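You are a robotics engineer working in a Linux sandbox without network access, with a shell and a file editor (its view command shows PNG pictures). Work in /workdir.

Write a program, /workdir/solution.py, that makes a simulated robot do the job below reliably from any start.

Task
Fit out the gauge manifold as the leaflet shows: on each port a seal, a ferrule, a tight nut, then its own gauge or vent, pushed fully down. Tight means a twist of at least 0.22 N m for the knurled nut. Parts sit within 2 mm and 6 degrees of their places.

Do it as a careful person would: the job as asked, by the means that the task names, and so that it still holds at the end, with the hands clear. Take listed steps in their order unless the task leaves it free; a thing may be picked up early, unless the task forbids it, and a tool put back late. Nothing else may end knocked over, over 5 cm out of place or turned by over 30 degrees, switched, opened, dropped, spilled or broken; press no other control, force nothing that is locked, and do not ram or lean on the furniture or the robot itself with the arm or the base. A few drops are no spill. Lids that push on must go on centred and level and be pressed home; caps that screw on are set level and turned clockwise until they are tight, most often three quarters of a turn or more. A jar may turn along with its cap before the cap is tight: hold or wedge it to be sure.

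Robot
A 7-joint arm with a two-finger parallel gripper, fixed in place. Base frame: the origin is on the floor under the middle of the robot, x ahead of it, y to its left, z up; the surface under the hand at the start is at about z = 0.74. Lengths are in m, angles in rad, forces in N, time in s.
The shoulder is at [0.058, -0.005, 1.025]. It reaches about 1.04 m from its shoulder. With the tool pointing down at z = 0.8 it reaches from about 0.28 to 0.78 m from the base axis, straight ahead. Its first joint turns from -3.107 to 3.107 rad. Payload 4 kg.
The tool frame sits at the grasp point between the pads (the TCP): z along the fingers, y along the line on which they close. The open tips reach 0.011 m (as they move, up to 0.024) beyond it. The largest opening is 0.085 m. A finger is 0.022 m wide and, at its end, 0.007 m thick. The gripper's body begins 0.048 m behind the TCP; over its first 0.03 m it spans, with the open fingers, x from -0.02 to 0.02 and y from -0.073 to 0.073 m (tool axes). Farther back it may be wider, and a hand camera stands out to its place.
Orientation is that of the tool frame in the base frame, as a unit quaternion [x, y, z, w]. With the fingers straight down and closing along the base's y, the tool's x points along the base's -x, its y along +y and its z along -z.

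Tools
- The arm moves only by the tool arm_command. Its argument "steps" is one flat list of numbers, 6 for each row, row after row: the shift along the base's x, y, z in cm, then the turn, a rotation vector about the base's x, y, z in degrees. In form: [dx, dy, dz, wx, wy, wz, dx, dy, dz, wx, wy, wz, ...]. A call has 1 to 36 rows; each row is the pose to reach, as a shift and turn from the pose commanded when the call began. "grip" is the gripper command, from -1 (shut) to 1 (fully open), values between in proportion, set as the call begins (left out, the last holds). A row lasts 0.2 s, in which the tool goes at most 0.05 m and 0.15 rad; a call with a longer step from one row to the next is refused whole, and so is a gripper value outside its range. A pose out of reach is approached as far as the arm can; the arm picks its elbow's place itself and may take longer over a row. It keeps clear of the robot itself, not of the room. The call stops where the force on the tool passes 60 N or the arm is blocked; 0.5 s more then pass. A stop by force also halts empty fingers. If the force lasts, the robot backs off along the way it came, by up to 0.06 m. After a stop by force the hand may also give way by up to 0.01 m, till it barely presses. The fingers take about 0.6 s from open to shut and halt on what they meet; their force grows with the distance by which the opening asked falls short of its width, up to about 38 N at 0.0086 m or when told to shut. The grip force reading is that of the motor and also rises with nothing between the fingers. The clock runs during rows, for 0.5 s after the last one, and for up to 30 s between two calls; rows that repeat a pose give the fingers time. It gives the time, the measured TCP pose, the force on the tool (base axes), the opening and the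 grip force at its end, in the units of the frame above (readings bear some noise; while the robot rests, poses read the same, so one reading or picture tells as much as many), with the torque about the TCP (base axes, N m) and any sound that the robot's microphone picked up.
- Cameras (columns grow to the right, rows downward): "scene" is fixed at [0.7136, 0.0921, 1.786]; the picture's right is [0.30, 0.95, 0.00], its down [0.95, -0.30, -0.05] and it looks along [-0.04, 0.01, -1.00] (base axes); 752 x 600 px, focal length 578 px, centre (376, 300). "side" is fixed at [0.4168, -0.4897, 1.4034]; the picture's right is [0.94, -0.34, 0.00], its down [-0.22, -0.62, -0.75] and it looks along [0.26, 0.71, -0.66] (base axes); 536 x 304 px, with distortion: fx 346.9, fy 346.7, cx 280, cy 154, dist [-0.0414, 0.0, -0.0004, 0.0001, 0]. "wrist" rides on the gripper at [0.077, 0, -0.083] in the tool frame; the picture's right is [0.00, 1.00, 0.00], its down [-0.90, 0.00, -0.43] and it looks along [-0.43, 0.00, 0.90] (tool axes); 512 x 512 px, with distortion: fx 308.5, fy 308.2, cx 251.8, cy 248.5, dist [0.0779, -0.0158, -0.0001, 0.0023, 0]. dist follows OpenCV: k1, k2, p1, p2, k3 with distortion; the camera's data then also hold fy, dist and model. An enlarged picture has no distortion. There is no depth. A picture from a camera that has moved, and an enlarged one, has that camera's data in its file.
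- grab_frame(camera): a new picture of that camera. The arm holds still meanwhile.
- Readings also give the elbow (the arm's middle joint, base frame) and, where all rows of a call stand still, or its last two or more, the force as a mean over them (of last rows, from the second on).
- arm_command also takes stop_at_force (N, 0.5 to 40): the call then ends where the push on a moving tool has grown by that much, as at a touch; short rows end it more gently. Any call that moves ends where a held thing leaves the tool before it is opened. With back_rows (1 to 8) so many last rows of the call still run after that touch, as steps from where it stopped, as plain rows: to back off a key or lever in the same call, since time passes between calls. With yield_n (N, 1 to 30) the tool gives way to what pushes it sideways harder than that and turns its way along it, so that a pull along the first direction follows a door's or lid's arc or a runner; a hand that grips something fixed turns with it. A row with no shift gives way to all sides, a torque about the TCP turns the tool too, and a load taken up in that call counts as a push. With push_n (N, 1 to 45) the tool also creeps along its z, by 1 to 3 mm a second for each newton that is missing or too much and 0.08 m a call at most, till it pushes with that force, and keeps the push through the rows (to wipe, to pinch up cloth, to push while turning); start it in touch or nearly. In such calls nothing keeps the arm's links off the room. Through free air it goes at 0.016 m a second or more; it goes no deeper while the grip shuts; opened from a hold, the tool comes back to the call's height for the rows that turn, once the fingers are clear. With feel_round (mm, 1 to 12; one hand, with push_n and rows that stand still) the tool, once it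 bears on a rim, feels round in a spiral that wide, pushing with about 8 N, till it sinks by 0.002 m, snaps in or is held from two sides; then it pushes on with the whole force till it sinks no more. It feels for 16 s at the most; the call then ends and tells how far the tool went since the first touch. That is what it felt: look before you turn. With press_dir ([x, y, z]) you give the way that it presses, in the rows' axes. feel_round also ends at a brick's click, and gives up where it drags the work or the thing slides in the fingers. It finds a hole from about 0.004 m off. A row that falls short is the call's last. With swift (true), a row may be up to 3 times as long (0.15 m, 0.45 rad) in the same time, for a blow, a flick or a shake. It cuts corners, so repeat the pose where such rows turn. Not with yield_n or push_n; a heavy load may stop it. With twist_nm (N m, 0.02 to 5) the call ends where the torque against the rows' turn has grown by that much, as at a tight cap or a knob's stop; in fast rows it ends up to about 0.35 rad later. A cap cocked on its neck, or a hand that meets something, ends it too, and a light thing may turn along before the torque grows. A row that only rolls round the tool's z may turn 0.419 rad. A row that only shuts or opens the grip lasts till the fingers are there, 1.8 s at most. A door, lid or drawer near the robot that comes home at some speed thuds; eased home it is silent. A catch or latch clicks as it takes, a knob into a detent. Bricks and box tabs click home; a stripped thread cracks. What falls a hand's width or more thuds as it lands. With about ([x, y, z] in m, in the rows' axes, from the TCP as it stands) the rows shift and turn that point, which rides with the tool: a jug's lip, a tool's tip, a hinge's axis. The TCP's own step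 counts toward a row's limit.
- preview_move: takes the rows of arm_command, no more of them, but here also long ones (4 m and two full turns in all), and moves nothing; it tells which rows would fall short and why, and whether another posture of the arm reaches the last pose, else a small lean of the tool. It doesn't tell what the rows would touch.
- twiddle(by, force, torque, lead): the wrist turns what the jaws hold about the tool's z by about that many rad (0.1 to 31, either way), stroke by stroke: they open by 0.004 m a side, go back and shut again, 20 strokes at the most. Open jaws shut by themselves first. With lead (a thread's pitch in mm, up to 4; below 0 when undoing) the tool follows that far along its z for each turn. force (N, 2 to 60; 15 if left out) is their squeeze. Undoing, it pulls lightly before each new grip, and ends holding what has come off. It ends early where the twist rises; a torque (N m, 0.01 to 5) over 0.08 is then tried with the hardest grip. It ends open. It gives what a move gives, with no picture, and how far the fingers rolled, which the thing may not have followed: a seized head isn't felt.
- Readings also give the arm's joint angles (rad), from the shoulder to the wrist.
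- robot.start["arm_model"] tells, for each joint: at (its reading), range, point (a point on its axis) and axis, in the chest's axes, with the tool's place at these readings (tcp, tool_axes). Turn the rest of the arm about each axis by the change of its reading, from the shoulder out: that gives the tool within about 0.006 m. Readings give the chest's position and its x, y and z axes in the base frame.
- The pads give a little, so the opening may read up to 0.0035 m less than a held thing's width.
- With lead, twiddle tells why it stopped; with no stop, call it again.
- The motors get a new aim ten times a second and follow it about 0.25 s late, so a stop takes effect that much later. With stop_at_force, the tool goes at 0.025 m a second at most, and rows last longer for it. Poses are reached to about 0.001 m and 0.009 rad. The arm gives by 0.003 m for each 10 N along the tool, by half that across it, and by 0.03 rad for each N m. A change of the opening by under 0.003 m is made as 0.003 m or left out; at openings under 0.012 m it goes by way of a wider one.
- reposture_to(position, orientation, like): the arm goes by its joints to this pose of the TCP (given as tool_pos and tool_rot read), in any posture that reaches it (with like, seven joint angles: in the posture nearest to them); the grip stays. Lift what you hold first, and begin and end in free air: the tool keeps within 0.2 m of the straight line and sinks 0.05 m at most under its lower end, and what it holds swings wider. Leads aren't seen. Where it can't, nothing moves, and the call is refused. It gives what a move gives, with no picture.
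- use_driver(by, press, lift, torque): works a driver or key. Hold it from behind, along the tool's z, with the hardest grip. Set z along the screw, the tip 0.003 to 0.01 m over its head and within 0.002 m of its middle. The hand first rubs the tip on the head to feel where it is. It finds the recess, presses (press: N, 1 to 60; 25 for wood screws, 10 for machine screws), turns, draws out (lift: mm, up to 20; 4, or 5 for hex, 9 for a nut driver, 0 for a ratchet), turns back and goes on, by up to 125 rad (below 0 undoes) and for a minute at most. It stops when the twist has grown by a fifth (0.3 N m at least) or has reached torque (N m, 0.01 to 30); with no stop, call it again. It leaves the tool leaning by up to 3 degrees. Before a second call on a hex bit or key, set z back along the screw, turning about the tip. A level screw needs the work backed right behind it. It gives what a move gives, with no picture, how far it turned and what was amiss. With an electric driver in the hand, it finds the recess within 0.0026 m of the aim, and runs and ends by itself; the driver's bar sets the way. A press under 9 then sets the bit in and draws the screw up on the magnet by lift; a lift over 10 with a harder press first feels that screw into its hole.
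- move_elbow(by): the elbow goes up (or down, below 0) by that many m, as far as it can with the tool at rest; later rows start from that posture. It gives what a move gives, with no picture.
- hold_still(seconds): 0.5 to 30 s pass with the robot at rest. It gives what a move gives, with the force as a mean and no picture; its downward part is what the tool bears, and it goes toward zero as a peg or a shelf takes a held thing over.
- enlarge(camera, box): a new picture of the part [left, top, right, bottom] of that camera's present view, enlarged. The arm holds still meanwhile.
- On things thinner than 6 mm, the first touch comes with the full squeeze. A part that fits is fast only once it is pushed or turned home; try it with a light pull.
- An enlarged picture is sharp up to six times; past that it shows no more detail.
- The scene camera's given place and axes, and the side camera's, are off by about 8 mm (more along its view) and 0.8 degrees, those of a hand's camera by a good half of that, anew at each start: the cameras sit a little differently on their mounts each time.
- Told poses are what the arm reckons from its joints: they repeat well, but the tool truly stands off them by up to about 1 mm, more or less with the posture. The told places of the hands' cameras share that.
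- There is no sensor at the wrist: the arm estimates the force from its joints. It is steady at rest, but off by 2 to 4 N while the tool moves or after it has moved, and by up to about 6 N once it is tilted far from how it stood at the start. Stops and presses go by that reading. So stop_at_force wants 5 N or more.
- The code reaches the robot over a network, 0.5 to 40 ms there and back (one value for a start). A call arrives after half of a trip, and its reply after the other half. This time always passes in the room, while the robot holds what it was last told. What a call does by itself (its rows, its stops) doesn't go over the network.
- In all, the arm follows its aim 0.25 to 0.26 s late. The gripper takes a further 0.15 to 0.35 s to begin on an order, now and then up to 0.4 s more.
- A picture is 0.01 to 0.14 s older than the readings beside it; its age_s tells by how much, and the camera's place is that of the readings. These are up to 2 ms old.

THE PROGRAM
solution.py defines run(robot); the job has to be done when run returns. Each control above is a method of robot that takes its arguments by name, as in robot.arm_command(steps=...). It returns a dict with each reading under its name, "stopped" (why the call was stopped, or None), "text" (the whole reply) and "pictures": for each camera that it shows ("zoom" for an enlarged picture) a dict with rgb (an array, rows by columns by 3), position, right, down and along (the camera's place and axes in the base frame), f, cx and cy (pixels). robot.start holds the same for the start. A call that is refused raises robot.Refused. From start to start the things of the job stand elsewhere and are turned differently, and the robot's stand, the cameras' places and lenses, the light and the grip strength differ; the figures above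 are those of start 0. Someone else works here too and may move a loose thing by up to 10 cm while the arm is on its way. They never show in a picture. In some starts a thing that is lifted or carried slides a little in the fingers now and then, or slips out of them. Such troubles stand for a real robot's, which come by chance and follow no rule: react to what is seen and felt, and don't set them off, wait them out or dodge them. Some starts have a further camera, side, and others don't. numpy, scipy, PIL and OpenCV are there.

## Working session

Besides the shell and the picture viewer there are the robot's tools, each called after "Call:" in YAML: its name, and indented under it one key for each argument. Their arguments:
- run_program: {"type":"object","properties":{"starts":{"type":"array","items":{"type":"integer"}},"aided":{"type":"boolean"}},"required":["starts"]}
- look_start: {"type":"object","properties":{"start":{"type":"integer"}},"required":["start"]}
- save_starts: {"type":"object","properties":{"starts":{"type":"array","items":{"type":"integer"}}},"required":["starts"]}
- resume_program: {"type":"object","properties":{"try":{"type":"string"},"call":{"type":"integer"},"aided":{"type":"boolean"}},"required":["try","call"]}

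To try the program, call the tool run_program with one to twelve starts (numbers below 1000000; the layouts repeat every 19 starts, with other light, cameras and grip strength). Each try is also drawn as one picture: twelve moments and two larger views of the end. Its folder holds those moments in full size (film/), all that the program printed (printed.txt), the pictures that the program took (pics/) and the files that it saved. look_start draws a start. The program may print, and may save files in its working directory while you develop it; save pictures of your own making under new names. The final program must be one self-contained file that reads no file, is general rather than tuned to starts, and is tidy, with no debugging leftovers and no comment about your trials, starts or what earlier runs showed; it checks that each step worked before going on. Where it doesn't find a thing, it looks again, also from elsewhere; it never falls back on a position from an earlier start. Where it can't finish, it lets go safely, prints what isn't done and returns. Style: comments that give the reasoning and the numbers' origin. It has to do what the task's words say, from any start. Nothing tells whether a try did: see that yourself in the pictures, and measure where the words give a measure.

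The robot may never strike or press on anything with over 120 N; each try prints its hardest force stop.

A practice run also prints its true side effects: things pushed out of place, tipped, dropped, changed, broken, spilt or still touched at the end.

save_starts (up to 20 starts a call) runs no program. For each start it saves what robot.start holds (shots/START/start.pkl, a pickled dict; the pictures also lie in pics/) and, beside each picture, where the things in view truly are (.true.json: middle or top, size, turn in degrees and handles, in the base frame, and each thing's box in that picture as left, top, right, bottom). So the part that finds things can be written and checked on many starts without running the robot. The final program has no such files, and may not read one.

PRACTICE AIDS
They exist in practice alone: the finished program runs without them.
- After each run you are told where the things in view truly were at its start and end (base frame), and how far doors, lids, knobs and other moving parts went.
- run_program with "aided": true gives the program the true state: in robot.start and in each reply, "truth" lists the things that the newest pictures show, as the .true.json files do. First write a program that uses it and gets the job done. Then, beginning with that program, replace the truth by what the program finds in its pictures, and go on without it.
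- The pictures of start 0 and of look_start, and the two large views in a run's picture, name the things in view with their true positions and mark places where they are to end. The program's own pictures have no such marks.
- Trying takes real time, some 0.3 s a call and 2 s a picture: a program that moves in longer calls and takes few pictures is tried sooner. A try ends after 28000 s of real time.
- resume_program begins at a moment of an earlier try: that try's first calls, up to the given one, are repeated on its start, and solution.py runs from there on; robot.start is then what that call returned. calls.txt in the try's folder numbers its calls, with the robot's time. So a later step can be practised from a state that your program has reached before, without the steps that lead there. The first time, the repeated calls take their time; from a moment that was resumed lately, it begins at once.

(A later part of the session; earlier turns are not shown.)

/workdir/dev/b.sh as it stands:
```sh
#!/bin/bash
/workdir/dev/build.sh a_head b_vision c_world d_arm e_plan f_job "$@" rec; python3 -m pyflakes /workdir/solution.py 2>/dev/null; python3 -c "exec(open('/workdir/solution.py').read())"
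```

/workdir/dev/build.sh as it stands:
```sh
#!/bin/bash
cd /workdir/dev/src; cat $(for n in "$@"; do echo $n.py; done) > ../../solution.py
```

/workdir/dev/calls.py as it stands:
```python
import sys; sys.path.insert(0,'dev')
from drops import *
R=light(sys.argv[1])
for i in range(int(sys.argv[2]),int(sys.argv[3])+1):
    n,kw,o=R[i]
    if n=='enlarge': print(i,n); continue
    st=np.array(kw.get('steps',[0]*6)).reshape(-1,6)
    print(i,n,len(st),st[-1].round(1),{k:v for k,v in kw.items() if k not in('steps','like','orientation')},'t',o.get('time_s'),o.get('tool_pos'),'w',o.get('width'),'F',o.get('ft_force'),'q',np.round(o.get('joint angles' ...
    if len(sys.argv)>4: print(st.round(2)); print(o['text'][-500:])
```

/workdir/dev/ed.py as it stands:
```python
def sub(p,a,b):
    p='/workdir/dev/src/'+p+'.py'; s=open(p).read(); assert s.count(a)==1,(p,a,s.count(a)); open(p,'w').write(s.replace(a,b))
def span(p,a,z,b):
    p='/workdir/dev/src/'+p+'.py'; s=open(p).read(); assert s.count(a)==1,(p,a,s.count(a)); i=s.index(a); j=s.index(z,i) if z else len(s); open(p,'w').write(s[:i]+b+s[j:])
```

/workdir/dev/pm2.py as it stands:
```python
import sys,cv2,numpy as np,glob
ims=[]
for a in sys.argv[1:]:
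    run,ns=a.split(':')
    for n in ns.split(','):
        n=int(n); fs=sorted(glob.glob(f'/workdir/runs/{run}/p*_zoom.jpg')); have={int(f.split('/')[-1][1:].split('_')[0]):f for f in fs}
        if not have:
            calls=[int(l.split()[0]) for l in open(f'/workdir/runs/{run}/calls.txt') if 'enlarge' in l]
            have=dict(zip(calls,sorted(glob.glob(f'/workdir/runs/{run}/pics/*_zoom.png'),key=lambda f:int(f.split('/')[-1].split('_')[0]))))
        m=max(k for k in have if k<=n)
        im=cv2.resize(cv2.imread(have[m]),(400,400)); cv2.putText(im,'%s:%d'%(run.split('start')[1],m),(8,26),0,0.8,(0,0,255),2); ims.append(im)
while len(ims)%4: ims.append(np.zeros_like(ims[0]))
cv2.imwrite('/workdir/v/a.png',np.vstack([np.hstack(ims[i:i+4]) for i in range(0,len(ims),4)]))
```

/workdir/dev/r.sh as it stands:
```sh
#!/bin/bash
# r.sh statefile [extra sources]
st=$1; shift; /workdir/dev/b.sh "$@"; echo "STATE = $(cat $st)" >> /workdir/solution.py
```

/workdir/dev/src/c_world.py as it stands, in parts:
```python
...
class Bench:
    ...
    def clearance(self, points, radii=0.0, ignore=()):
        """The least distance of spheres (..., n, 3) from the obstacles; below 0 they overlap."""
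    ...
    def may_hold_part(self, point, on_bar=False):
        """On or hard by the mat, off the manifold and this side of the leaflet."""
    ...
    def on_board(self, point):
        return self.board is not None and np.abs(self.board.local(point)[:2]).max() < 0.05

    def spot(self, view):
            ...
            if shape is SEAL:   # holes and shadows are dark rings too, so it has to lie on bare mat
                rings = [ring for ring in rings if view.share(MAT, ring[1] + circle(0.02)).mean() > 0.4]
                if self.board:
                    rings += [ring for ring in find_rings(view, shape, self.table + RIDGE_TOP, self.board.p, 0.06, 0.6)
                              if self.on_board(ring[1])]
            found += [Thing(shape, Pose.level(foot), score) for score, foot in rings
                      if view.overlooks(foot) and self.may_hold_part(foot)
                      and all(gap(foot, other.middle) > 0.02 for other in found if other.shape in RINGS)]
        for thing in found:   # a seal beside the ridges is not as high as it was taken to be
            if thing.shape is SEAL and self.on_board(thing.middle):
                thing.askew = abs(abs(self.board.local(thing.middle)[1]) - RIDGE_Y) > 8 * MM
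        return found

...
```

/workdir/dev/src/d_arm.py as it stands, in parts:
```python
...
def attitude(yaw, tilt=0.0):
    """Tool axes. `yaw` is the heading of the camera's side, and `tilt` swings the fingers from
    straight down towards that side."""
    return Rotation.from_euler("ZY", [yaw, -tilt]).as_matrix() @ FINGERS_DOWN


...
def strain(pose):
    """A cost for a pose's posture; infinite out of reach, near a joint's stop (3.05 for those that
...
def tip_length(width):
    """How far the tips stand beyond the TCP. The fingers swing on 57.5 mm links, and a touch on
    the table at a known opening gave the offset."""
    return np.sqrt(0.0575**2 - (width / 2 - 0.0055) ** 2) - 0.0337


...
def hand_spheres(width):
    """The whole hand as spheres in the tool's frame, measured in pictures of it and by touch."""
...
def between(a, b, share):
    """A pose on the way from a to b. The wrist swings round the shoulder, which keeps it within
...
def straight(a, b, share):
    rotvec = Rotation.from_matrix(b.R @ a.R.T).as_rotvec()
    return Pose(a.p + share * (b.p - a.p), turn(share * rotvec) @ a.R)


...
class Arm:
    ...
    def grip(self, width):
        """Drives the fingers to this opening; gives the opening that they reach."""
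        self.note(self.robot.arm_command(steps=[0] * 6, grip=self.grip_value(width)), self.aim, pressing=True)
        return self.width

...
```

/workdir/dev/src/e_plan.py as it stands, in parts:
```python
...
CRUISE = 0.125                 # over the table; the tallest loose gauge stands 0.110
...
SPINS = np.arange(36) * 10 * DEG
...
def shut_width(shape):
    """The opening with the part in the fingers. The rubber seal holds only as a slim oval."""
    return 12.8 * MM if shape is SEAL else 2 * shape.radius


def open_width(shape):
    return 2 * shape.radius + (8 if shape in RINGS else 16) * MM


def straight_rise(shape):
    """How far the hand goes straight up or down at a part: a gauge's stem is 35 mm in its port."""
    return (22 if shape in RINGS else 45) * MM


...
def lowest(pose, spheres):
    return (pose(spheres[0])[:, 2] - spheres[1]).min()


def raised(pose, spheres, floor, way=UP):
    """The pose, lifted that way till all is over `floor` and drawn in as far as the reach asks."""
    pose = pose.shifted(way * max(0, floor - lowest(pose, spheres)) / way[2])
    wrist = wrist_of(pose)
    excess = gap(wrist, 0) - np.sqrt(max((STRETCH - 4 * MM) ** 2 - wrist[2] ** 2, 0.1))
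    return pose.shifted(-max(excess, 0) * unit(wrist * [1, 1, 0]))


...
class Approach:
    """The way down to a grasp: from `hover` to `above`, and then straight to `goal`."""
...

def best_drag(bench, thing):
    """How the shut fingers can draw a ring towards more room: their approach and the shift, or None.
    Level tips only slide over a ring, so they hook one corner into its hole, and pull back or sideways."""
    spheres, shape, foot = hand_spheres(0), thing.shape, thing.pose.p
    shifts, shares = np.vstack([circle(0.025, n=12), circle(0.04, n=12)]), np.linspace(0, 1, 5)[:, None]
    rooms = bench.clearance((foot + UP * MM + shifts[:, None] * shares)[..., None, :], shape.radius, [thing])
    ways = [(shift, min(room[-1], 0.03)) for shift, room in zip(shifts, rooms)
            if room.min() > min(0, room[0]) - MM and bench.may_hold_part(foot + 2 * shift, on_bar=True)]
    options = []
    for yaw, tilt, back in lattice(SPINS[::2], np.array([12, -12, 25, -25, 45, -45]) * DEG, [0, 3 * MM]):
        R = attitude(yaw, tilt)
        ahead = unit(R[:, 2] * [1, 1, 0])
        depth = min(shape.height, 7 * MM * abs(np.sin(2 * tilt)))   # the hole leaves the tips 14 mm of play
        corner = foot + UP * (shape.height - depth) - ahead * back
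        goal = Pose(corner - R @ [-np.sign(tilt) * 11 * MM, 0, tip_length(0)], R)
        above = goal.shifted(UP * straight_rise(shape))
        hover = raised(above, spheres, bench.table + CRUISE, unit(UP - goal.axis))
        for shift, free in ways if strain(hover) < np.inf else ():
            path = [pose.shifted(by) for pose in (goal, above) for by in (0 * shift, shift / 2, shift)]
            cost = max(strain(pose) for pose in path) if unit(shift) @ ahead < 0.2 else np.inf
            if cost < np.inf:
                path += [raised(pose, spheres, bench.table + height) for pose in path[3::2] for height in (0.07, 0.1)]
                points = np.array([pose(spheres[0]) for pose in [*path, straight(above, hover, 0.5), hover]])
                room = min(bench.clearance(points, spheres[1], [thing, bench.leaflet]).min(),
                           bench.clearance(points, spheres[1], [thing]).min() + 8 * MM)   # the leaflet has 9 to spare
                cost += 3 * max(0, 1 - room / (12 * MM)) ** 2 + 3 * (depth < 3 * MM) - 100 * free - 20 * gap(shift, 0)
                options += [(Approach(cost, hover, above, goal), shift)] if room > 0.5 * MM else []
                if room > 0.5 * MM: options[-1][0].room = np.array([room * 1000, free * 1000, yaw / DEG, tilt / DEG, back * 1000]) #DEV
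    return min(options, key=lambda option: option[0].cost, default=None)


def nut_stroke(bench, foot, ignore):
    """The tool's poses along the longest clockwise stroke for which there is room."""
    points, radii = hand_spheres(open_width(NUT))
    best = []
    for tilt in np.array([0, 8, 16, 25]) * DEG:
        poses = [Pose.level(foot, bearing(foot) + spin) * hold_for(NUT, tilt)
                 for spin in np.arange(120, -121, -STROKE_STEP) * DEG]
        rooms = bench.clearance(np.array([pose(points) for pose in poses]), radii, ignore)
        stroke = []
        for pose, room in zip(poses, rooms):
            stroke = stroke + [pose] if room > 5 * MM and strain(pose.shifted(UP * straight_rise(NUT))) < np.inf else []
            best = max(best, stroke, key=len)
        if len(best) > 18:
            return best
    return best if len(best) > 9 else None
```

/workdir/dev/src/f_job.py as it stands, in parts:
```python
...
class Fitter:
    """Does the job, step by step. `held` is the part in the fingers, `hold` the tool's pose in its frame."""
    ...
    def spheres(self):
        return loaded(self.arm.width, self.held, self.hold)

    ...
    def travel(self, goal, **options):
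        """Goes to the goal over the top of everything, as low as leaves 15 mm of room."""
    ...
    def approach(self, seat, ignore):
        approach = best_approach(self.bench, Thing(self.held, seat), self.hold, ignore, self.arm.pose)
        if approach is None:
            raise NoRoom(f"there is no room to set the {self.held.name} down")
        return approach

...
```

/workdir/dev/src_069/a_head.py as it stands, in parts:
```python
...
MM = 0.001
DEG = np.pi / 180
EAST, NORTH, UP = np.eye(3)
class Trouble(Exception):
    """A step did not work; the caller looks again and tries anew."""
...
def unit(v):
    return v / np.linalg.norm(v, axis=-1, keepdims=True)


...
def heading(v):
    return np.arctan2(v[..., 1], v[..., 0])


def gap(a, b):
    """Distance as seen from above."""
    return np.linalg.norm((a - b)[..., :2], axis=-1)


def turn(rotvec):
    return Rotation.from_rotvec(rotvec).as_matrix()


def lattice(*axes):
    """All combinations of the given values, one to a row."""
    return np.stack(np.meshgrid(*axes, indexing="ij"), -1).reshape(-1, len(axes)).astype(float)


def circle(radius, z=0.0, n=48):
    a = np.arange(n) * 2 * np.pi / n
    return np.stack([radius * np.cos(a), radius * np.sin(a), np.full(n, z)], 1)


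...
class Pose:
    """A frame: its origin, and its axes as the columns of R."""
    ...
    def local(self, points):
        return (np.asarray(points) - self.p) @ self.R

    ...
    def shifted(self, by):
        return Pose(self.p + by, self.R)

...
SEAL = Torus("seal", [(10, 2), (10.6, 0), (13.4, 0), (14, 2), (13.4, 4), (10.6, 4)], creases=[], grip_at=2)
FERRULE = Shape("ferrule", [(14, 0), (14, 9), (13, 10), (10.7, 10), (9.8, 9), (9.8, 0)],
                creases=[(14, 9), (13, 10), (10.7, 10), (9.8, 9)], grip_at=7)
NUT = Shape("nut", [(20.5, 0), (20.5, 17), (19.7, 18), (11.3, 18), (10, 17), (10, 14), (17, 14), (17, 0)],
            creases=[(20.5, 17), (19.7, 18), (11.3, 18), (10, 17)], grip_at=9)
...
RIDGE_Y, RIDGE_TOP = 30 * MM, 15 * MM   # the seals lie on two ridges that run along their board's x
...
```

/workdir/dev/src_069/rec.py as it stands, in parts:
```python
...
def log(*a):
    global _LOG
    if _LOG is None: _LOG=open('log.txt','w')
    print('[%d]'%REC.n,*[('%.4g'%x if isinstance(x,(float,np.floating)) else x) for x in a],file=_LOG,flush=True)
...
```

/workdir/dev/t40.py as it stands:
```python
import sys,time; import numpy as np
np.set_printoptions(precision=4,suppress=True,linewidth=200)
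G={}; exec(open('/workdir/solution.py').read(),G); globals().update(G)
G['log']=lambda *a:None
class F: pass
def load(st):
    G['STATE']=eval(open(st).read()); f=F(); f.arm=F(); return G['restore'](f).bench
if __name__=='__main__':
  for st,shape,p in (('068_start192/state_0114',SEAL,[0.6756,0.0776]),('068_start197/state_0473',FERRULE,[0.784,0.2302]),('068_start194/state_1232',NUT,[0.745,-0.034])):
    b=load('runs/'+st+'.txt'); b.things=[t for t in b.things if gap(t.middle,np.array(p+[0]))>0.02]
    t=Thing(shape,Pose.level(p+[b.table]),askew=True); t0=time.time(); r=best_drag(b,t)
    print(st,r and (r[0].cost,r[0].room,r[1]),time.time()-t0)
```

```bash
cd /workdir && grep -vE "travel|things|righting" runs/073_start192/log.txt | cut -c1-130;  dev/r.sh runs/068_start197/state_0473.txt x22
```

```text
[0] ===== seal 3
[4] strays seal [(array([0.6755, 0.0774, 0.7405]), -128, np.False_)]
[7] descend [ 0.1899 -0.6036  4.7449] [-0.8 -0.5  1.5] stopped in row 15: the force on the tool changed by as much as was asked; t
[8] pinch FAILED 0
[9] pinch 0.0361 0.1 [-0.4 -0.3  0.8]
[12] strays seal [(array([0.6754, 0.0776, 0.7405]), -83, np.False_)]
[12] drag [0.6813 0.0776 0.7669] [-0.    -0.025  0.   ] 4.815 [ 0.5047  4.4034  0.     12.      0.    ]
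[15] descend [ 0.4999 -0.0547  1.076 ] [-1.2 -0.3  1.9] 
[16] dragged [ 1.6999 -0.3547  1.176 ] [-1.0, -0.1, 1.4] None
[23] strays seal [(array([0.675 , 0.0712, 0.7405]), -173, np.False_)]
[26] descend [0.0045 0.1168 5.0449] [-1.6 -1.4  1.5] stopped in row 15: the force on the tool changed by as much as was asked; the
[27] pinch FAILED 0
[28] pinch 0.0361 0 [-0.2  0.4  0. ]
[31] strays seal [(array([0.6752, 0.0692, 0.7405]), -174, np.False_)]
[34] descend [ 0.3559 -0.2377  0.4449] [ 0.1 -1.6  1.1] 
[35] pinch FAILED 0
[36] pinch 0.0357 0.1 [ 0.4 -1.2  3.8]
[39] strays seal [(array([0.6775, 0.0663, 0.7405]), -174, np.False_)]
[42] descend [ 0.5086 -0.167   4.8449] [-0.2  0.   1.1] stopped in row 14: the force on the tool changed by as much as was asked; 
[43] pinch FAILED 0
[44] pinch 0.0361 0 [-1.2  0.5  1.3]
[47] strays seal [(array([0.6758, 0.0793, 0.7405]), -129, np.False_)]
[47] drag [0.6817 0.0793 0.7669] [-0.   -0.04  0.  ] 4.446 [ 0.5741  4.7641  0.     12.      0.    ]
[50] descend [0.3428 0.0183 1.076 ] [-0.3 -0.2  1.6] 
[51] dragged [ 0.2428 -0.3817 -1.324 ] [-0.1, 0.6, 0.2] None
[58] strays seal [(array([0.6736, 0.0723, 0.7405]), -84, np.False_)]
[61] descend [0.8933 0.3296 3.8962] [-3.1 -1.7  6.3] 
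[62] pinch FAILED 0
[63] pinch 0.0361 0.1 [-0.3 -2.4  0.1]
[66] strays seal [(array([0.6742, 0.0718, 0.7405]), -174, np.False_)]
[69] descend [-0.5209 -1.1419  4.8449] [-0.8 -2.5  2.2] stopped in row 14: the force on the tool changed by as much as was asked; 
[70] pinch FAILED 0
[71] pinch 0.0357 0.1 [-0.8 -1.7  2.4]
[74] strays seal [(array([0.6746, 0.0717, 0.7405]), -147, np.False_)]
[74] TROUBLE the fallen seal can't be got at
```

Call:
resume_program:
  try: "068_start197"
  call: 473
  aided: true

```text
start 197: the program ran to its end; ended at 973 s after 208 calls; force stops 0; side effects: vm ferrule1 on the floor; picture: runs/074_start197/film.png
truly, at the start (base frame, m): rubber seal middle [0.65, -0.107, 0.757], turned -114.0 degrees; brass ferrule middle [0.715, 0.207, 0.745], turned 180.0 degrees; thermal gauge middle [0.686, 0.384, 0.794], turned 75.0 degrees; rubber seal middle [0.675, -0.052, 0.757], turned -114.0 degrees; brass ferrule middle [0.518, 0.18, 0.745], turned 27.0 degrees; thermocouple gauge middle [0.787, 0.623, 0.793], turned -18.0 degrees; rubber seal middle [0.595, -0.082, 0.757], turned -114.0 degrees; brass ferrule middle [0.512, 0.375, 0.745], turned 62.0 degrees; cold cathode gauge middle [0.532, 0.541, 0.795], turned -112.0 degrees; rubber seal middle [0.62, -0.028, 0.757], turned -114.0 degrees; brass ferrule middle [0.449, 0.408, 0.745], turned 38.0 degrees; vent fitting middle [0.603, 0.693, 0.786], turned -112.0 degrees; knurled nut middle [0.463, 0.29, 0.749], turned 151.0 degrees; knurled nut middle [0.506, -0.116, 0.749], turned 151.0 degrees; knurled nut middle [0.56, 0.24, 0.749], turned 19.0 degrees; knurled nut middle [0.474, 0.094, 0.749], turned -164.0 degrees
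truly, at the end (base frame, m): 
Not done on port 1 from the end cap: nut, tightening, vent fitting
Not done on port 2 from the end cap: nut, tightening, cold cathode gauge
Not done on port 3 from the end cap: nut, tightening, thermocouple gauge
Not done on port 4 from the end cap: ferrule, nut, tightening, thermal gauge
calls 207 wall 286
```

```bash
cd /workdir && grep -vE "travel|things|righting" runs/074_start197/log.txt | cut -c1-130 | head -50
```

```text
[0] ===== ferrule 2
[2] inspect ferrule None
[16] unwind [ 2.74 -1.03  1.99  0.83  0.61  1.41  0.87] [-0.02  0.85  0.    0.8  -0.37  1.38  1.28]
[37] strays ferrule []
[37] strays ferrule []
[37] strays ferrule []
[37] strays ferrule []
[37] strays ferrule []
[37] strays ferrule []
[44] strays ferrule []
[44] strays ferrule []
[44] strays ferrule []
[44] strays ferrule []
[44] strays ferrule []
[44] strays ferrule []
[51] strays ferrule []
[51] strays ferrule []
[51] strays ferrule []
[51] strays ferrule []
[51] strays ferrule []
[51] strays ferrule []
[58] strays ferrule []
[58] strays ferrule []
[58] strays ferrule []
[58] strays ferrule []
[58] strays ferrule []
[58] strays ferrule []
[65] strays ferrule []
[65] strays ferrule []
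[65] strays ferrule []
[65] strays ferrule []
[65] strays ferrule []
[65] strays ferrule []
[72] strays ferrule []
[72] strays ferrule []
[72] strays ferrule []
[72] strays ferrule []
[72] strays ferrule []
[72] strays ferrule []
[79] strays ferrule []
[79] strays ferrule []
[79] strays ferrule []
[79] strays ferrule []
[79] strays ferrule []
[79] strays ferrule []
[86] strays ferrule []
[86] strays ferrule []
[86] strays ferrule []
[86] strays ferrule []
[86] strays ferrule []
```

```bash
cd /workdir && grep -vE "travel|things|righting|\[\]$" runs/074_start197/log.txt | cut -c1-130 | head -40; python3 dev/calls.py 073_start192 1 77 | grep -i "passed" | cut -c1-260; python3 dev/pm2.py 073_start192:12,23,39,74
```

```text
[0] ===== ferrule 2
[2] inspect ferrule None
[16] unwind [ 2.74 -1.03  1.99  0.83  0.61  1.41  0.87] [-0.02  0.85  0.    0.8  -0.37  1.38  1.28]
[125] inspect ferrule None
[127] strays ferrule [(array([0.7844, 0.2303, 0.7403]), -162, np.False_)]
[130] descend [ 1.3657 -0.8495  1.417 ] [ 0.6 -0.8  2.4] 
[131] pinch FAILED 0.0244
[132] pinch 0.036 0.1 [ 0.7 -0.2  2.2]
[135] inspect ferrule None
[137] strays ferrule [(array([0.7852, 0.2297, 0.7403]), -101, np.False_)]
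[137] drag [0.7761 0.2373 0.7677] [-0.0217  0.0125  0.    ] 0.06885 [  2.688   15.2432 320.      45.       3.    ]
[140] descend [ 0.1945 -0.0451  1.2149] [ 1.2 -0.4  3.1] 
[141] dragged [ 0.0452 -0.0451 -0.3851] [0.7, -0.9, 0.1] None
[146] inspect ferrule None
[146] plan ferrule [0.7634 0.2443 0.7453] tilt 10 higher 0 room 9.196 25.73 cost 0.4973
[148] plan ferrule [0.7635 0.2429 0.7453] tilt 10 higher 0 room 8.842 25.73 cost 0.4717
[150] measure ferrule [0.7655 0.2379 0.7403] [ 2. -5.  0.] 0.1 
[150] TROUBLE the ferrule does not lie as it seemed to
[155] TROUBLE there is no ferrule where one seemed to be
[159] inspect ferrule None
[159] plan ferrule [0.7804 0.3324 0.7453] tilt 20 higher 0 room 7.97 25.7 cost 0.9814
[161] plan ferrule [0.7811 0.3328 0.7453] tilt 20 higher 0 room 7.361 25.7 cost 1.021
[163] measure ferrule [0.7803 0.3326 0.7403] [-0.7812 -0.2344  0.    ] 3.074 
[164] descend [ 0.1429  0.0026 -0.4975] [-1.3  0.4 -1. ] 
[165] grip 0.0268 24.2 [-0.8 -0.2  0.3]
[166] off [  1.4707   0.3682 -12.0975]
[166] STOP [  1.4707   0.3682 -12.0975] 9 [ 0.73  1.16  0.89  0.65 -0.71  1.2  -0.26] [ 0.51  1.09  0.    0.63  0.19  1.12 -0.57] 
[166] TROUBLE stopped in row 8: the held thing left the tool; the commanded pose is now the measured one
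[171] inspect ferrule None
[173] set aside thermal gauge [0.6853 0.3868 0.7943] [0.4349 0.4211 0.7403] False
[173] plan thermal gauge [0.6853 0.3868 0.7943] tilt 10 higher 0 room 19.38 93.29 cost 0.2739
[175] plan thermal gauge [0.6861 0.3855 0.7943] tilt 10 higher 0 room 19.31 93.11 cost 0.2459
[177] measure thermal gauge [0.6858 0.3849 0.7403] [-0.2188 -0.5781  0.    ] 2.822 0.9547
[178] descend [-0.1023  0.0157 -0.4093] [ 0.  -0.4 -1.1] 
[179] grip 0.04 24.6 [ 0.  -0.2 -0.8]
[184] descend [ 0.0921 -0.0085  0.8303] [-0.6  0.2 -2. ] 
[189] inspect ferrule None
[189] plan ferrule [0.7888 0.4031 0.7453] tilt 30 higher 0 room 12.46 25.64 cost 1.163
[191] plan ferrule [0.789  0.4031 0.7453] tilt 30 higher 0 room 12.33 25.64 cost 1.082
[193] measure ferrule [0.789  0.4025 0.7403] [ 0.    -0.625  0.   ] 3.949 
43 arm_command 1 [0 0 0 0 0 0] {'grip': -1.0} t 348.8 [0.6783, 0.0673, 0.7668] w 0.0 F [-1.8, 0.1, 4.0] q [ 0.07  1.02 -0.08  1.13  0.08  0.99 -0.04] stopped in row 1: the force on the tool passed its limit at 
```

View /workdir/v/a.png

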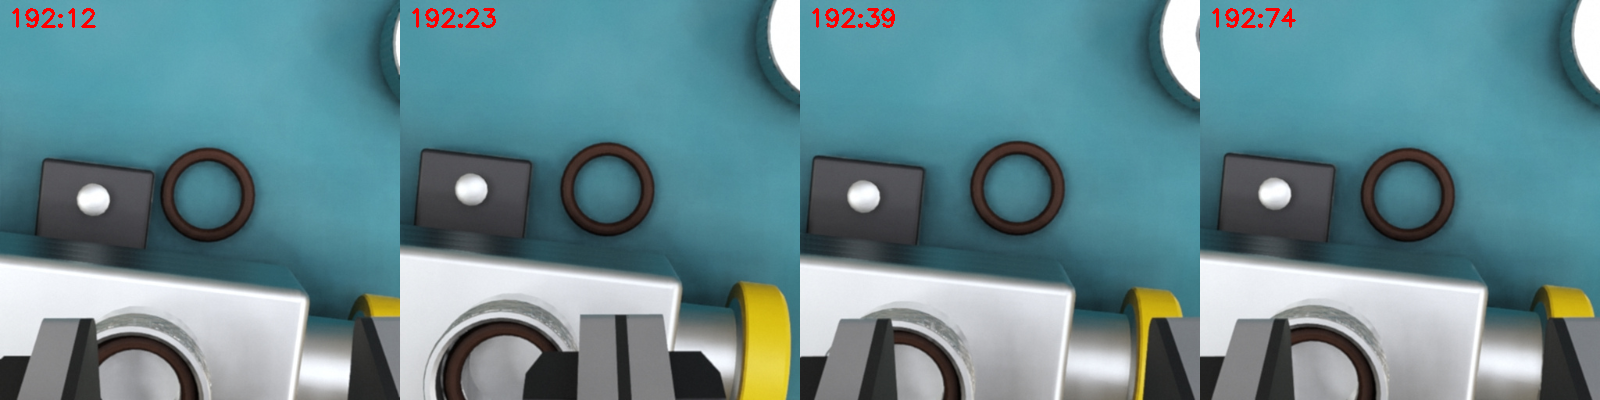

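```bash
cd /workdir && cat > dev/t42.py <<'E'
exec(open('/workdir/dev/t40.py').read().split("if __name__")[0])
b=load('runs/068_start192/state_0114.txt'); p=[0.6756,0.0776]; b.things=[t for t in b.things if gap(t.middle,np.array(p+[0]))>0.02]
foot=np.array(p+[b.table]); spheres=hand_spheres(0); out=[]
for yaw,tilt,roll in lattice(SPINS,np.array([12,16,20,25,30,35,45,-12,-16,-20,-25,-30,-35,-45])*DEG,np.array([0,15,-15,30,-30,45,-45])*DEG):
    R=attitude(yaw,tilt)@turn(EAST*roll)
    corners=np.array([[x,y,tip_length(0)] for x in (-11*MM,11*MM) for y in (-7*MM,7*MM)]); z=(corners@R.T)[:,2]; corner=corners[z<z.min()+0.1*MM].mean(0)
    goal=Pose(foot-R@corner,R); s=strain(goal)
    if s<np.inf and lowest(goal,spheres)>b.table-MM:
        r=float(b.clearance(goal(spheres[0])[None],spheres[1])[0])*1000
        if r>-0.5: out.append((round(r,1),round(yaw/DEG),round(tilt/DEG),round(roll/DEG),'lean to',round(heading(-R[:,2])/DEG),round(float(s),2)))
for o in sorted(out,key=lambda o:(-abs(o[2]),-o[0]))[:30]: print(o)
E
python3 dev/t42.py
```

```text
(-0.2, 120, 35, 0, 'lean to', -60, 0.37)
(-0.2, 300, -35, 0, 'lean to', -60, 0.06)
(-0.2, 60, 30, 30, 'lean to', -71, 0.17)
(-0.2, 240, -30, -30, 'lean to', -71, 0.2)
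(1.8, 30, 25, 45, 'lean to', -83, 0.13)
(1.8, 210, -25, -45, 'lean to', -83, 0.28)
(1.3, 60, 25, 30, 'lean to', -66, 0.15)
(1.3, 240, -25, -30, 'lean to', -66, 0.22)
(4.2, 30, 20, 45, 'lean to', -79, 0.11)
(4.2, 210, -20, -45, 'lean to', -79, 0.31)
(2.9, 20, 20, 45, 'lean to', -89, 0.12)
(2.9, 200, -20, -45, 'lean to', -89, 0.31)
(1.6, 50, 20, 30, 'lean to', -71, 0.12)
(1.6, 230, -20, -30, 'lean to', -71, 0.26)
(1.5, 60, 20, 30, 'lean to', -61, 0.13)
(1.5, 240, -20, -30, 'lean to', -61, 0.25)
(0.1, 40, 20, 30, 'lean to', -81, 0.12)
(0.1, 220, -20, -30, 'lean to', -81, 0.28)
(5.8, 20, 16, 45, 'lean to', -85, 0.1)
(5.8, 200, -16, -45, 'lean to', -85, 0.34)
(4.3, 30, 16, 45, 'lean to', -75, 0.09)
(4.3, 210, -16, -45, 'lean to', -75, 0.34)
(2.4, 40, 16, 30, 'lean to', -76, 0.1)
(2.4, 220, -16, -30, 'lean to', -76, 0.3)
(1.7, 30, 16, 30, 'lean to', -86, 0.09)
(1.7, 210, -16, -30, 'lean to', -86, 0.32)
(1.5, 20, 16, 30, 'lean to', -96, 0.09)
(1.5, 200, -16, -30, 'lean to', -96, 0.34)
(0.8, 10, 16, 30, 'lean to', -106, 0.09)
(0.8, 190, -16, -30, 'lean to', -106, 0.36)
```

```bash
cd /workdir && cat > /tmp/e.py <<'E'
import sys; sys.path.insert(0,'/workdir/dev')
from ed import *
span('e_plan','''def best_drag(bench, thing):''','''def nut_stroke(''','''def best_drag(bench, thing):
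    """How the shut fingers can draw a ring towards more room: their approach and the shift, or None.
    Level tips only slide over a ring, so they hook one corner into its hole, and pull the way they lean."""
    spheres, shape, foot = hand_spheres(0), thing.shape, thing.pose.p
    shifts, shares = np.vstack([circle(0.025, n=12), circle(0.04, n=12)]), np.linspace(0, 1, 5)[:, None]
    rooms = bench.clearance((foot + UP * MM + shifts[:, None] * shares)[..., None, :], shape.radius, [thing])
    ways = [(shift, min(room[-1], 0.03)) for shift, room in zip(shifts, rooms)
            if room.min() > min(0, room[0]) - MM and bench.may_hold_part(foot + 2 * shift, on_bar=True)]
    options = []
    for yaw, tilt, roll in lattice(np.arange(0, 360, 15), [22, -22, 45, -45], [0, 40, -40]) * DEG:
        R = attitude(yaw, tilt) @ turn(EAST * roll)
        lean = -unit(R[:, 2] * [1, 1, 0])
        corner = np.append(-np.sign(R[2, :2].round(3)) * [11 * MM, 7 * MM], tip_length(0))
        goal = Pose(foot + UP * max(0, shape.height - 5 * MM) + lean * 2 * MM - R @ corner, R)
        above = goal.shifted(UP * straight_rise(shape))
        hover = raised(above, spheres, bench.table + CRUISE, unit(UP - goal.axis))
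        for shift, free in ways if strain(hover) < np.inf and lowest(goal, spheres) > bench.table - MM else ():
            path = [pose.shifted(by) for pose in (goal, above) for by in (0 * shift, shift / 2, shift)]
            cost = max(strain(pose) for pose in path) if unit(shift) @ lean > 0 else np.inf
            if cost < np.inf:
                path += [raised(path[-1], spheres, bench.table + height) for height in (0.05, 0.08, 0.11)]
                points = np.array([pose(spheres[0]) for pose in [*path, straight(above, hover, 0.5), hover]])
                room = min(bench.clearance(points, spheres[1], [thing, bench.leaflet]).min(),
                           bench.clearance(points, spheres[1], [thing]).min() + 8 * MM)   # the leaflet has 9 to spare
                cost += 3 * max(0, 1 - room / (12 * MM)) ** 2 - unit(shift) @ lean - 100 * free
                options += [(Approach(cost, hover, above, goal), shift)] if room > 0.5 * MM else []
                if room > 0.5 * MM: options[-1][0].room = np.array([room * 1000, free * 1000, yaw / DEG, tilt / DEG, roll / DEG]) #DEV
    return min(options, key=lambda option: option[0].cost, default=None)


''')
E
python3 /tmp/e.py; dev/b.sh; python3 dev/t40.py; dev/r.sh runs/068_start192/state_0114.txt x22
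```

```text
068_start192/state_0114 (np.float64(-0.1413426960594827), array([ 1.3644, 17.0685, 30.    , 22.    , 40.    ]), array([ 0.0125, -0.0217,  0.    ])) 1.3015315532684326
068_start197/state_0473 (np.float64(-1.9044943981538158), array([  2.7705,  30.    , 315.    ,  45.    ,   0.    ]), array([-0.0346,  0.02  ,  0.    ])) 2.9600560665130615
068_start194/state_1232 (np.float64(-0.544081610586558), array([  3.9024,  13.6892, 345.    ,  45.    ,  40.    ]), array([-0.0346, -0.02  ,  0.    ])) 3.8794257640838623
```

Call:
resume_program:
  try: "068_start192"
  call: 114
  aided: true

```text
start 192: the program ran to its end; ended at 298 s after 38 calls; force stops 0; side effects: none; picture: runs/075_start192/film.png
truly, at the start (base frame, m): rubber seal middle [0.702, -0.128, 0.757], turned -98.0 degrees; brass ferrule middle [0.422, 0.264, 0.745], turned 147.0 degrees; thermal gauge middle [0.691, 0.646, 0.794], turned 3.0 degrees; rubber seal middle [0.711, -0.069, 0.757], turned -98.0 degrees; brass ferrule middle [0.572, -0.065, 0.745], turned 161.0 degrees; thermocouple gauge middle [0.518, 0.265, 0.793], turned 33.0 degrees; rubber seal middle [0.643, -0.12, 0.757], turned -98.0 degrees; brass ferrule middle [0.468, 0.203, 0.745], turned 25.0 degrees; cold cathode gauge middle [0.809, 0.632, 0.795], turned 105.0 degrees; rubber seal middle [0.651, -0.06, 0.757], turned -98.0 degrees; brass ferrule middle [0.553, 0.412, 0.745], turned 172.0 degrees; vent fitting middle [0.542, 0.216, 0.754], turned 111.0 degrees; knurled nut middle [0.58, 0.026, 0.749], turned 101.0 degrees; knurled nut middle [0.726, 0.014, 0.749], turned 23.0 degrees; knurled nut middle [0.495, 0.12, 0.749], turned 173.0 degrees; knurled nut middle [0.542, -0.195,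 0.749], turned 93.0 degrees
truly, at the end (base frame, m): rubber seal middle [0.635, 0.17, 0.811], turned -92.0 degrees; brass ferrule middle [0.422, 0.264, 0.745], turned 147.0 degrees; thermal gauge middle [0.691, 0.646, 0.794], turned 3.0 degrees; rubber seal middle [0.635, 0.33, 0.811], turned -85.0 degrees; brass ferrule middle [0.572, -0.065, 0.745], turned 161.0 degrees; thermocouple gauge middle [0.518, 0.265, 0.793], turned 33.0 degrees; rubber seal middle [0.635, 0.25, 0.811], turned 115.0 degrees; brass ferrule middle [0.468, 0.203, 0.745], turned 25.0 degrees; cold cathode gauge middle [0.809, 0.632, 0.795], turned 105.0 degrees; rubber seal middle [0.635, 0.09, 0.811], turned -91.0 degrees; brass ferrule middle [0.553, 0.412, 0.745], turned 172.0 degrees; vent fitting middle [0.542, 0.216, 0.754], turned 111.0 degrees; knurled nut middle [0.58, 0.026, 0.749], turned 101.0 degrees; knurled nut middle [0.726, 0.014, 0.749], turned 23.0 degrees; knurled nut middle [0.495, 0.12, 0.749], turned 173.0 degrees; knurled nut middle [0.542, -0.195, 0.749], turned 93.0 degrees
Not done on port 1 from the end cap: ferrule, nut, tightening, vent fitting
Not done on port 2 from the end cap: ferrule, nut, tightening, cold cathode gauge
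Not done on port 3 from the end cap: ferrule, nut, tightening, thermocouple gauge
Not done on port 4 from the end cap: ferrule, nut, tightening, thermal gauge
calls 37 wall 135
```

```bash
cd /workdir && grep -vE "travel|things|righting|\[\]$" runs/075_start192/log.txt | cut -c1-130 | head -40;  dev/r.sh runs/068_start202/state_0336.txt x22
```

```text
[0] ===== seal 3
[4] strays seal [(array([0.6755, 0.0776, 0.7405]), -173, np.False_)]
[7] descend [ 0.1947 -0.0609  4.9449] [-0.7 -0.2  1.9] stopped in row 14: the force on the tool changed by as much as was asked; t
[8] pinch FAILED 0
[9] pinch 0.0361 0 [-1.1 -0.4 -1.1]
[12] strays seal [(array([0.6757, 0.0773, 0.7405]), -83, np.False_)]
[12] drag [0.6823 0.0678 0.7655] [ 0.0125 -0.0217  0.    ] -0.2481 [ 1.5963 17.1198 30.     22.     40.    ]
[15] descend [ 0.9348 -0.2798  1.5283] [1.6 0.1 4.2] 
[16] dragged [ 1.0348 -0.4291 -0.7717] [0.5, 1.4, 1.0] None
[19] plan seal [0.6835 0.0587 0.7425] tilt 0 higher 0 room 4.522 25.57 cost 1.219
[21] plan seal [0.6848 0.059  0.7425] tilt 0 higher 0 room 4.208 25.57 cost 1.283
[23] measure seal [0.6845 0.059  0.7405] [-0.2969 -0.0469  0.    ] 2.069 
[24] descend [-0.2139  0.0171 -0.0551] [-0.7 -0.8 -0.1] 
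[25] grip 0.0133 20.9 [-1.2 -1.   2.9]
[28] hold seal w 0.0133 [ 0.18  0.65 -0.  ] 4.742 | [0.14 0.65 0.  ] pitch 1.25 5.186 tilt -0.1045 TRUE [-0.3  0.3 -1.1] tilt 0
[29] port 3 port [ 0.3125 -0.025   0.    ] 4.268
[31] descend [-0.2625  0.0235 -0.3001] [-0.9  1.   1.1] 
[36] seal 1 0
[36] inspect seal [0. 0. 0.]
```

Call:
resume_program:
  try: "068_start202"
  call: 336
  aided: true

```text
start 202: the program ran to its end; ended at 755 s after 116 calls; force stops 0; side effects: none; picture: runs/076_start202/film.png
truly, at the start (base frame, m): rubber seal middle [0.729, -0.082, 0.757], turned -74.0 degrees; brass ferrule middle [0.543, 0.226, 0.745], turned -26.0 degrees; thermal gauge middle [0.398, 0.524, 0.76], turned -121.0 degrees; rubber seal middle [0.712, -0.024, 0.757], turned -74.0 degrees; brass ferrule middle [0.695, 0.172, 0.745], turned 153.0 degrees; thermocouple gauge middle [0.373, 0.459, 0.793], turned -63.0 degrees; rubber seal middle [0.671, -0.098, 0.757], turned -74.0 degrees; brass ferrule middle [0.667, 0.41, 0.745], turned 112.0 degrees; cold cathode gauge middle [0.476, 0.417, 0.765], turned -116.0 degrees; rubber seal middle [0.655, -0.04, 0.757], turned -74.0 degrees; brass ferrule middle [0.455, 0.185, 0.745], turned 35.0 degrees; vent fitting middle [0.344, 0.621, 0.754], turned -162.0 degrees; knurled nut middle [0.517, 0.043, 0.749], turned -105.0 degrees; knurled nut middle [0.411, 0.349, 0.749], turned -148.0 degrees; knurled nut middle [0.651, 0.093, 0.749], turned -177.0 degrees; knurled nut middle [0.436, -0.048, 0.749], turned -61.0 degrees
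truly, at the end (base frame, m): rubber seal middle [0.585, 0.219, 0.811], turned -79.0 degrees; brass ferrule middle [0.543, 0.226, 0.745], turned -26.0 degrees; thermal gauge middle [0.398, 0.524, 0.76], turned -121.0 degrees; rubber seal middle [0.623, 0.189, 0.742], turned -135.0 degrees; brass ferrule middle [0.695, 0.172, 0.745], turned 153.0 degrees; thermocouple gauge middle [0.373, 0.459, 0.793], turned -63.0 degrees; rubber seal middle [0.585, 0.3, 0.811], turned -50.0 degrees; brass ferrule middle [0.667, 0.41, 0.745], turned 112.0 degrees; cold cathode gauge middle [0.483, 0.431, 0.765], turned -116.0 degrees; rubber seal middle [0.585, 0.14, 0.811], turned -75.0 degrees; brass ferrule middle [0.455, 0.185, 0.745], turned 35.0 degrees; vent fitting middle [0.344, 0.621, 0.754], turned -162.0 degrees; knurled nut middle [0.517, 0.043, 0.749], turned -105.0 degrees; knurled nut middle [0.411, 0.349, 0.749], turned -148.0 degrees; knurled nut middle [0.401, 0.265, 0.749], turned -118.0 degrees; knurled nut middle [0.436, -0.048, 0.749], turned -61.0 degrees
Not done on port 1 from the end cap: ferrule, nut, tightening, vent fitting
Not done on port 2 from the end cap: ferrule, nut, tightening, cold cathode gauge
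Not done on port 3 from the end cap: ferrule, nut, tightening, thermocouple gauge
Not done on port 4 from the end cap: seal, ferrule, nut, tightening, thermal gauge
calls 115 wall 261
```

```bash
cd /workdir && grep -vE "travel|things|righting|\[\]$" runs/076_start202/log.txt | cut -c1-130 | head -40
```

```text
[0] ===== seal 2
[4] set aside nut [0.4045 0.2602 0.7491] [0.4843 0.2797 0.7401] False
[4] plan nut [0.4045 0.2602 0.7491] tilt 0 higher 0 room 10.82 24.07 cost 0.3175
[6] plan nut [0.4045 0.2609 0.7491] tilt 0 higher 0 room 12.69 24.07 cost 0.2328
[8] measure nut [0.4038 0.2601 0.7401] [-0.6406 -0.7813  0.    ] 2.492 
[8] polarity 2.492 0.9899
[9] descend [ 0.1656 -0.0219  0.3271] [-0.4 -0.9 -0.4] 
[10] grip 0.0409 19.7 [-0.3 -0.6 -0.3]
[13] hold nut w 0.0409 [-0.15 -0.04  1.02] 2.798 | [-0.07 -0.04  0.96] pitch -0.1562 2.807 tilt -0.2181 TRUE [-0.4 -0.2  0.1] tilt
[15] descend [-0.2345  0.1377  2.016 ] [-0.3 -1.5  3.9] 
[18] plan seal [0.3832 0.2572 0.7421] tilt 0 higher 0 room 41.87 25.57 cost 0.3941
[26] TROUBLE there is no seal where one seemed to be
[30] seal 0 0
[30] inspect seal None
[46] set aside nut [0.4842 0.2798 0.7491] [0.4042 0.2599 0.7401] False
[46] plan nut [0.4842 0.2798 0.7491] tilt 0 higher 0 room 9.652 29.93 cost 0.5856
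[48] plan nut [0.4853 0.2814 0.7491] tilt 0 higher 0 room 12.56 29.22 cost 0.2935
[50] measure nut [0.4841 0.28   0.7401] [-1.25   -1.3906  0.    ] 2.391 
[50] polarity 2.39 0.9765
[51] descend [-0.0501 -0.0971  0.1271] [ 0.7 -0.8 -0.3] 
[52] grip 0.0403 23.6 [ 0.6 -0.7 -0.1]
[55] hold nut w 0.0403 [-0.36 -0.16  0.75] 2.734 | [ 0.04 -0.15  0.41] pitch -0.4688 2.758 tilt 0.1042 TRUE [-1.  -0.7 -0.2] tilt 
[57] descend [-0.4189  0.1277  1.6528] [-1.4 -2.2  1.6] 
[60] plan seal [0.4641 0.2814 0.7421] tilt 0 higher 0 room 30.64 25.57 cost 0.04091
[62] plan seal [0.3787 0.2528 0.7421] tilt 0 higher 0 room 2.37 25.57 cost 2.37
[64] plan seal [0.3787 0.2528 0.7421] tilt 0 higher 0 room 2.705 25.57 cost 2.211
[64] hidden
[66] measure seal [0.3841 0.2535 0.7401] [5.4219 0.7187 0.    ] 0.785 
[66] TROUBLE the seal does not lie as it seemed to
[70] strays seal [(array([0.3907, 0.256 , 0.7576]), -141, np.False_)]
[73] descend [0.6618 0.0903 1.7238] [-1.4 -1.2  2.2] 
[74] pinch 0.0133 23.5 [ 0.6 -1.5  6.1]
[78] descend [-0.6    -0.1    -0.0568] [ 0.1 -2.   0.5] 
[84] plan seal [0.483  0.2793 0.7421] tilt 0 higher 0 room 32.68 25.57 cost 0.03742
[86] plan seal [0.4839 0.2798 0.7421] tilt 0 higher 0 room 31.9 25.57 cost 0.0005697
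[88] measure seal [0.4826 0.2792 0.7401] [-1.3281 -0.625   0.    ] 2.076 
[89] descend [-0.065   0.0153  0.2432] [ 0.2 -0.4  0. ] 
[90] grip 0.0127 22.3 [ 0.  -0.7  2.1]
[92] STOP [-0.4999 -0.8965 -0.185 ] 4 [ 0.82  0.76  0.58  1.3  -0.42  1.2   0.31] [ 0.52  0.72  0.    1.28 -0.    1.14  0.01] [0.4
[92] TROUBLE stopped in row 4: the held thing left the tool; the commanded pose is now the measured one
```

```bash
cd /workdir && cat > /tmp/e.py <<'E'
import sys; sys.path.insert(0,'/workdir/dev')
from ed import *
sub('c_world','''        for thing in found:   # a seal beside the ridges is not as high as it was taken to be
            if thing.shape is SEAL and self.on_board(thing.middle):
                thing.askew = abs(abs(self.board.local(thing.middle)[1]) - RIDGE_Y) > 8 * MM
''','''        # A seal beside the ridges, or on top of a nut, is not at the height that it was taken to be.
        for seal in (thing for thing in found if thing.shape is SEAL):
            if self.on_board(seal.middle):
                seal.askew = abs(abs(self.board.local(seal.middle)[1]) - RIDGE_Y) > 8 * MM
            else:
                seal.askew = any(other.shape is NUT and gap(seal.middle, other.middle) < 0.03 for other in found)
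''')
E
python3 /tmp/e.py; cat > dev/src/x23.py <<'E'
_take = Fitter.take
def _dropping_take(f, shape, seat, ignore=(), near=None):
    rng = f.__dict__.setdefault('rng', np.random.default_rng(int(f.robot.start['pictures']['scene']['rgb'].sum())))
    count = f.__dict__.setdefault('dropped', {})
    _take(f, shape, seat, ignore, near)
    if ignore and count.get(shape, 0) < (2 if shape is SEAL else 1) and rng.random() < 0.6:
        count[shape] = count.get(shape, 0) + 1
        arm = f.arm; share = rng.uniform(0.2, 1)
        f.travel(between(arm.pose, f.approach(seat, ignore).hover, share))
        log('TEST DROP', shape.name, share, arm.pose.p)
        arm.grip(open_width(shape) + 0.01); f.robot.hold_still(seconds=1); arm.grip(max(0, shut_width(shape) - 9 * MM))
        raise Trouble('test drop')
Fitter.take = _dropping_take
_do = Fitter.do
def _limited_do(f, step, port):
    if step is NUT and (FERRULE, port) in f.done and REC.n < 800 or step in (SEAL, FERRULE) and REC.n < 800: _do(f, step, port)
Fitter.do = _limited_do
Fitter.clear_ports = lambda f: None
E
dev/b.sh x23
```

```text
(no output)
```

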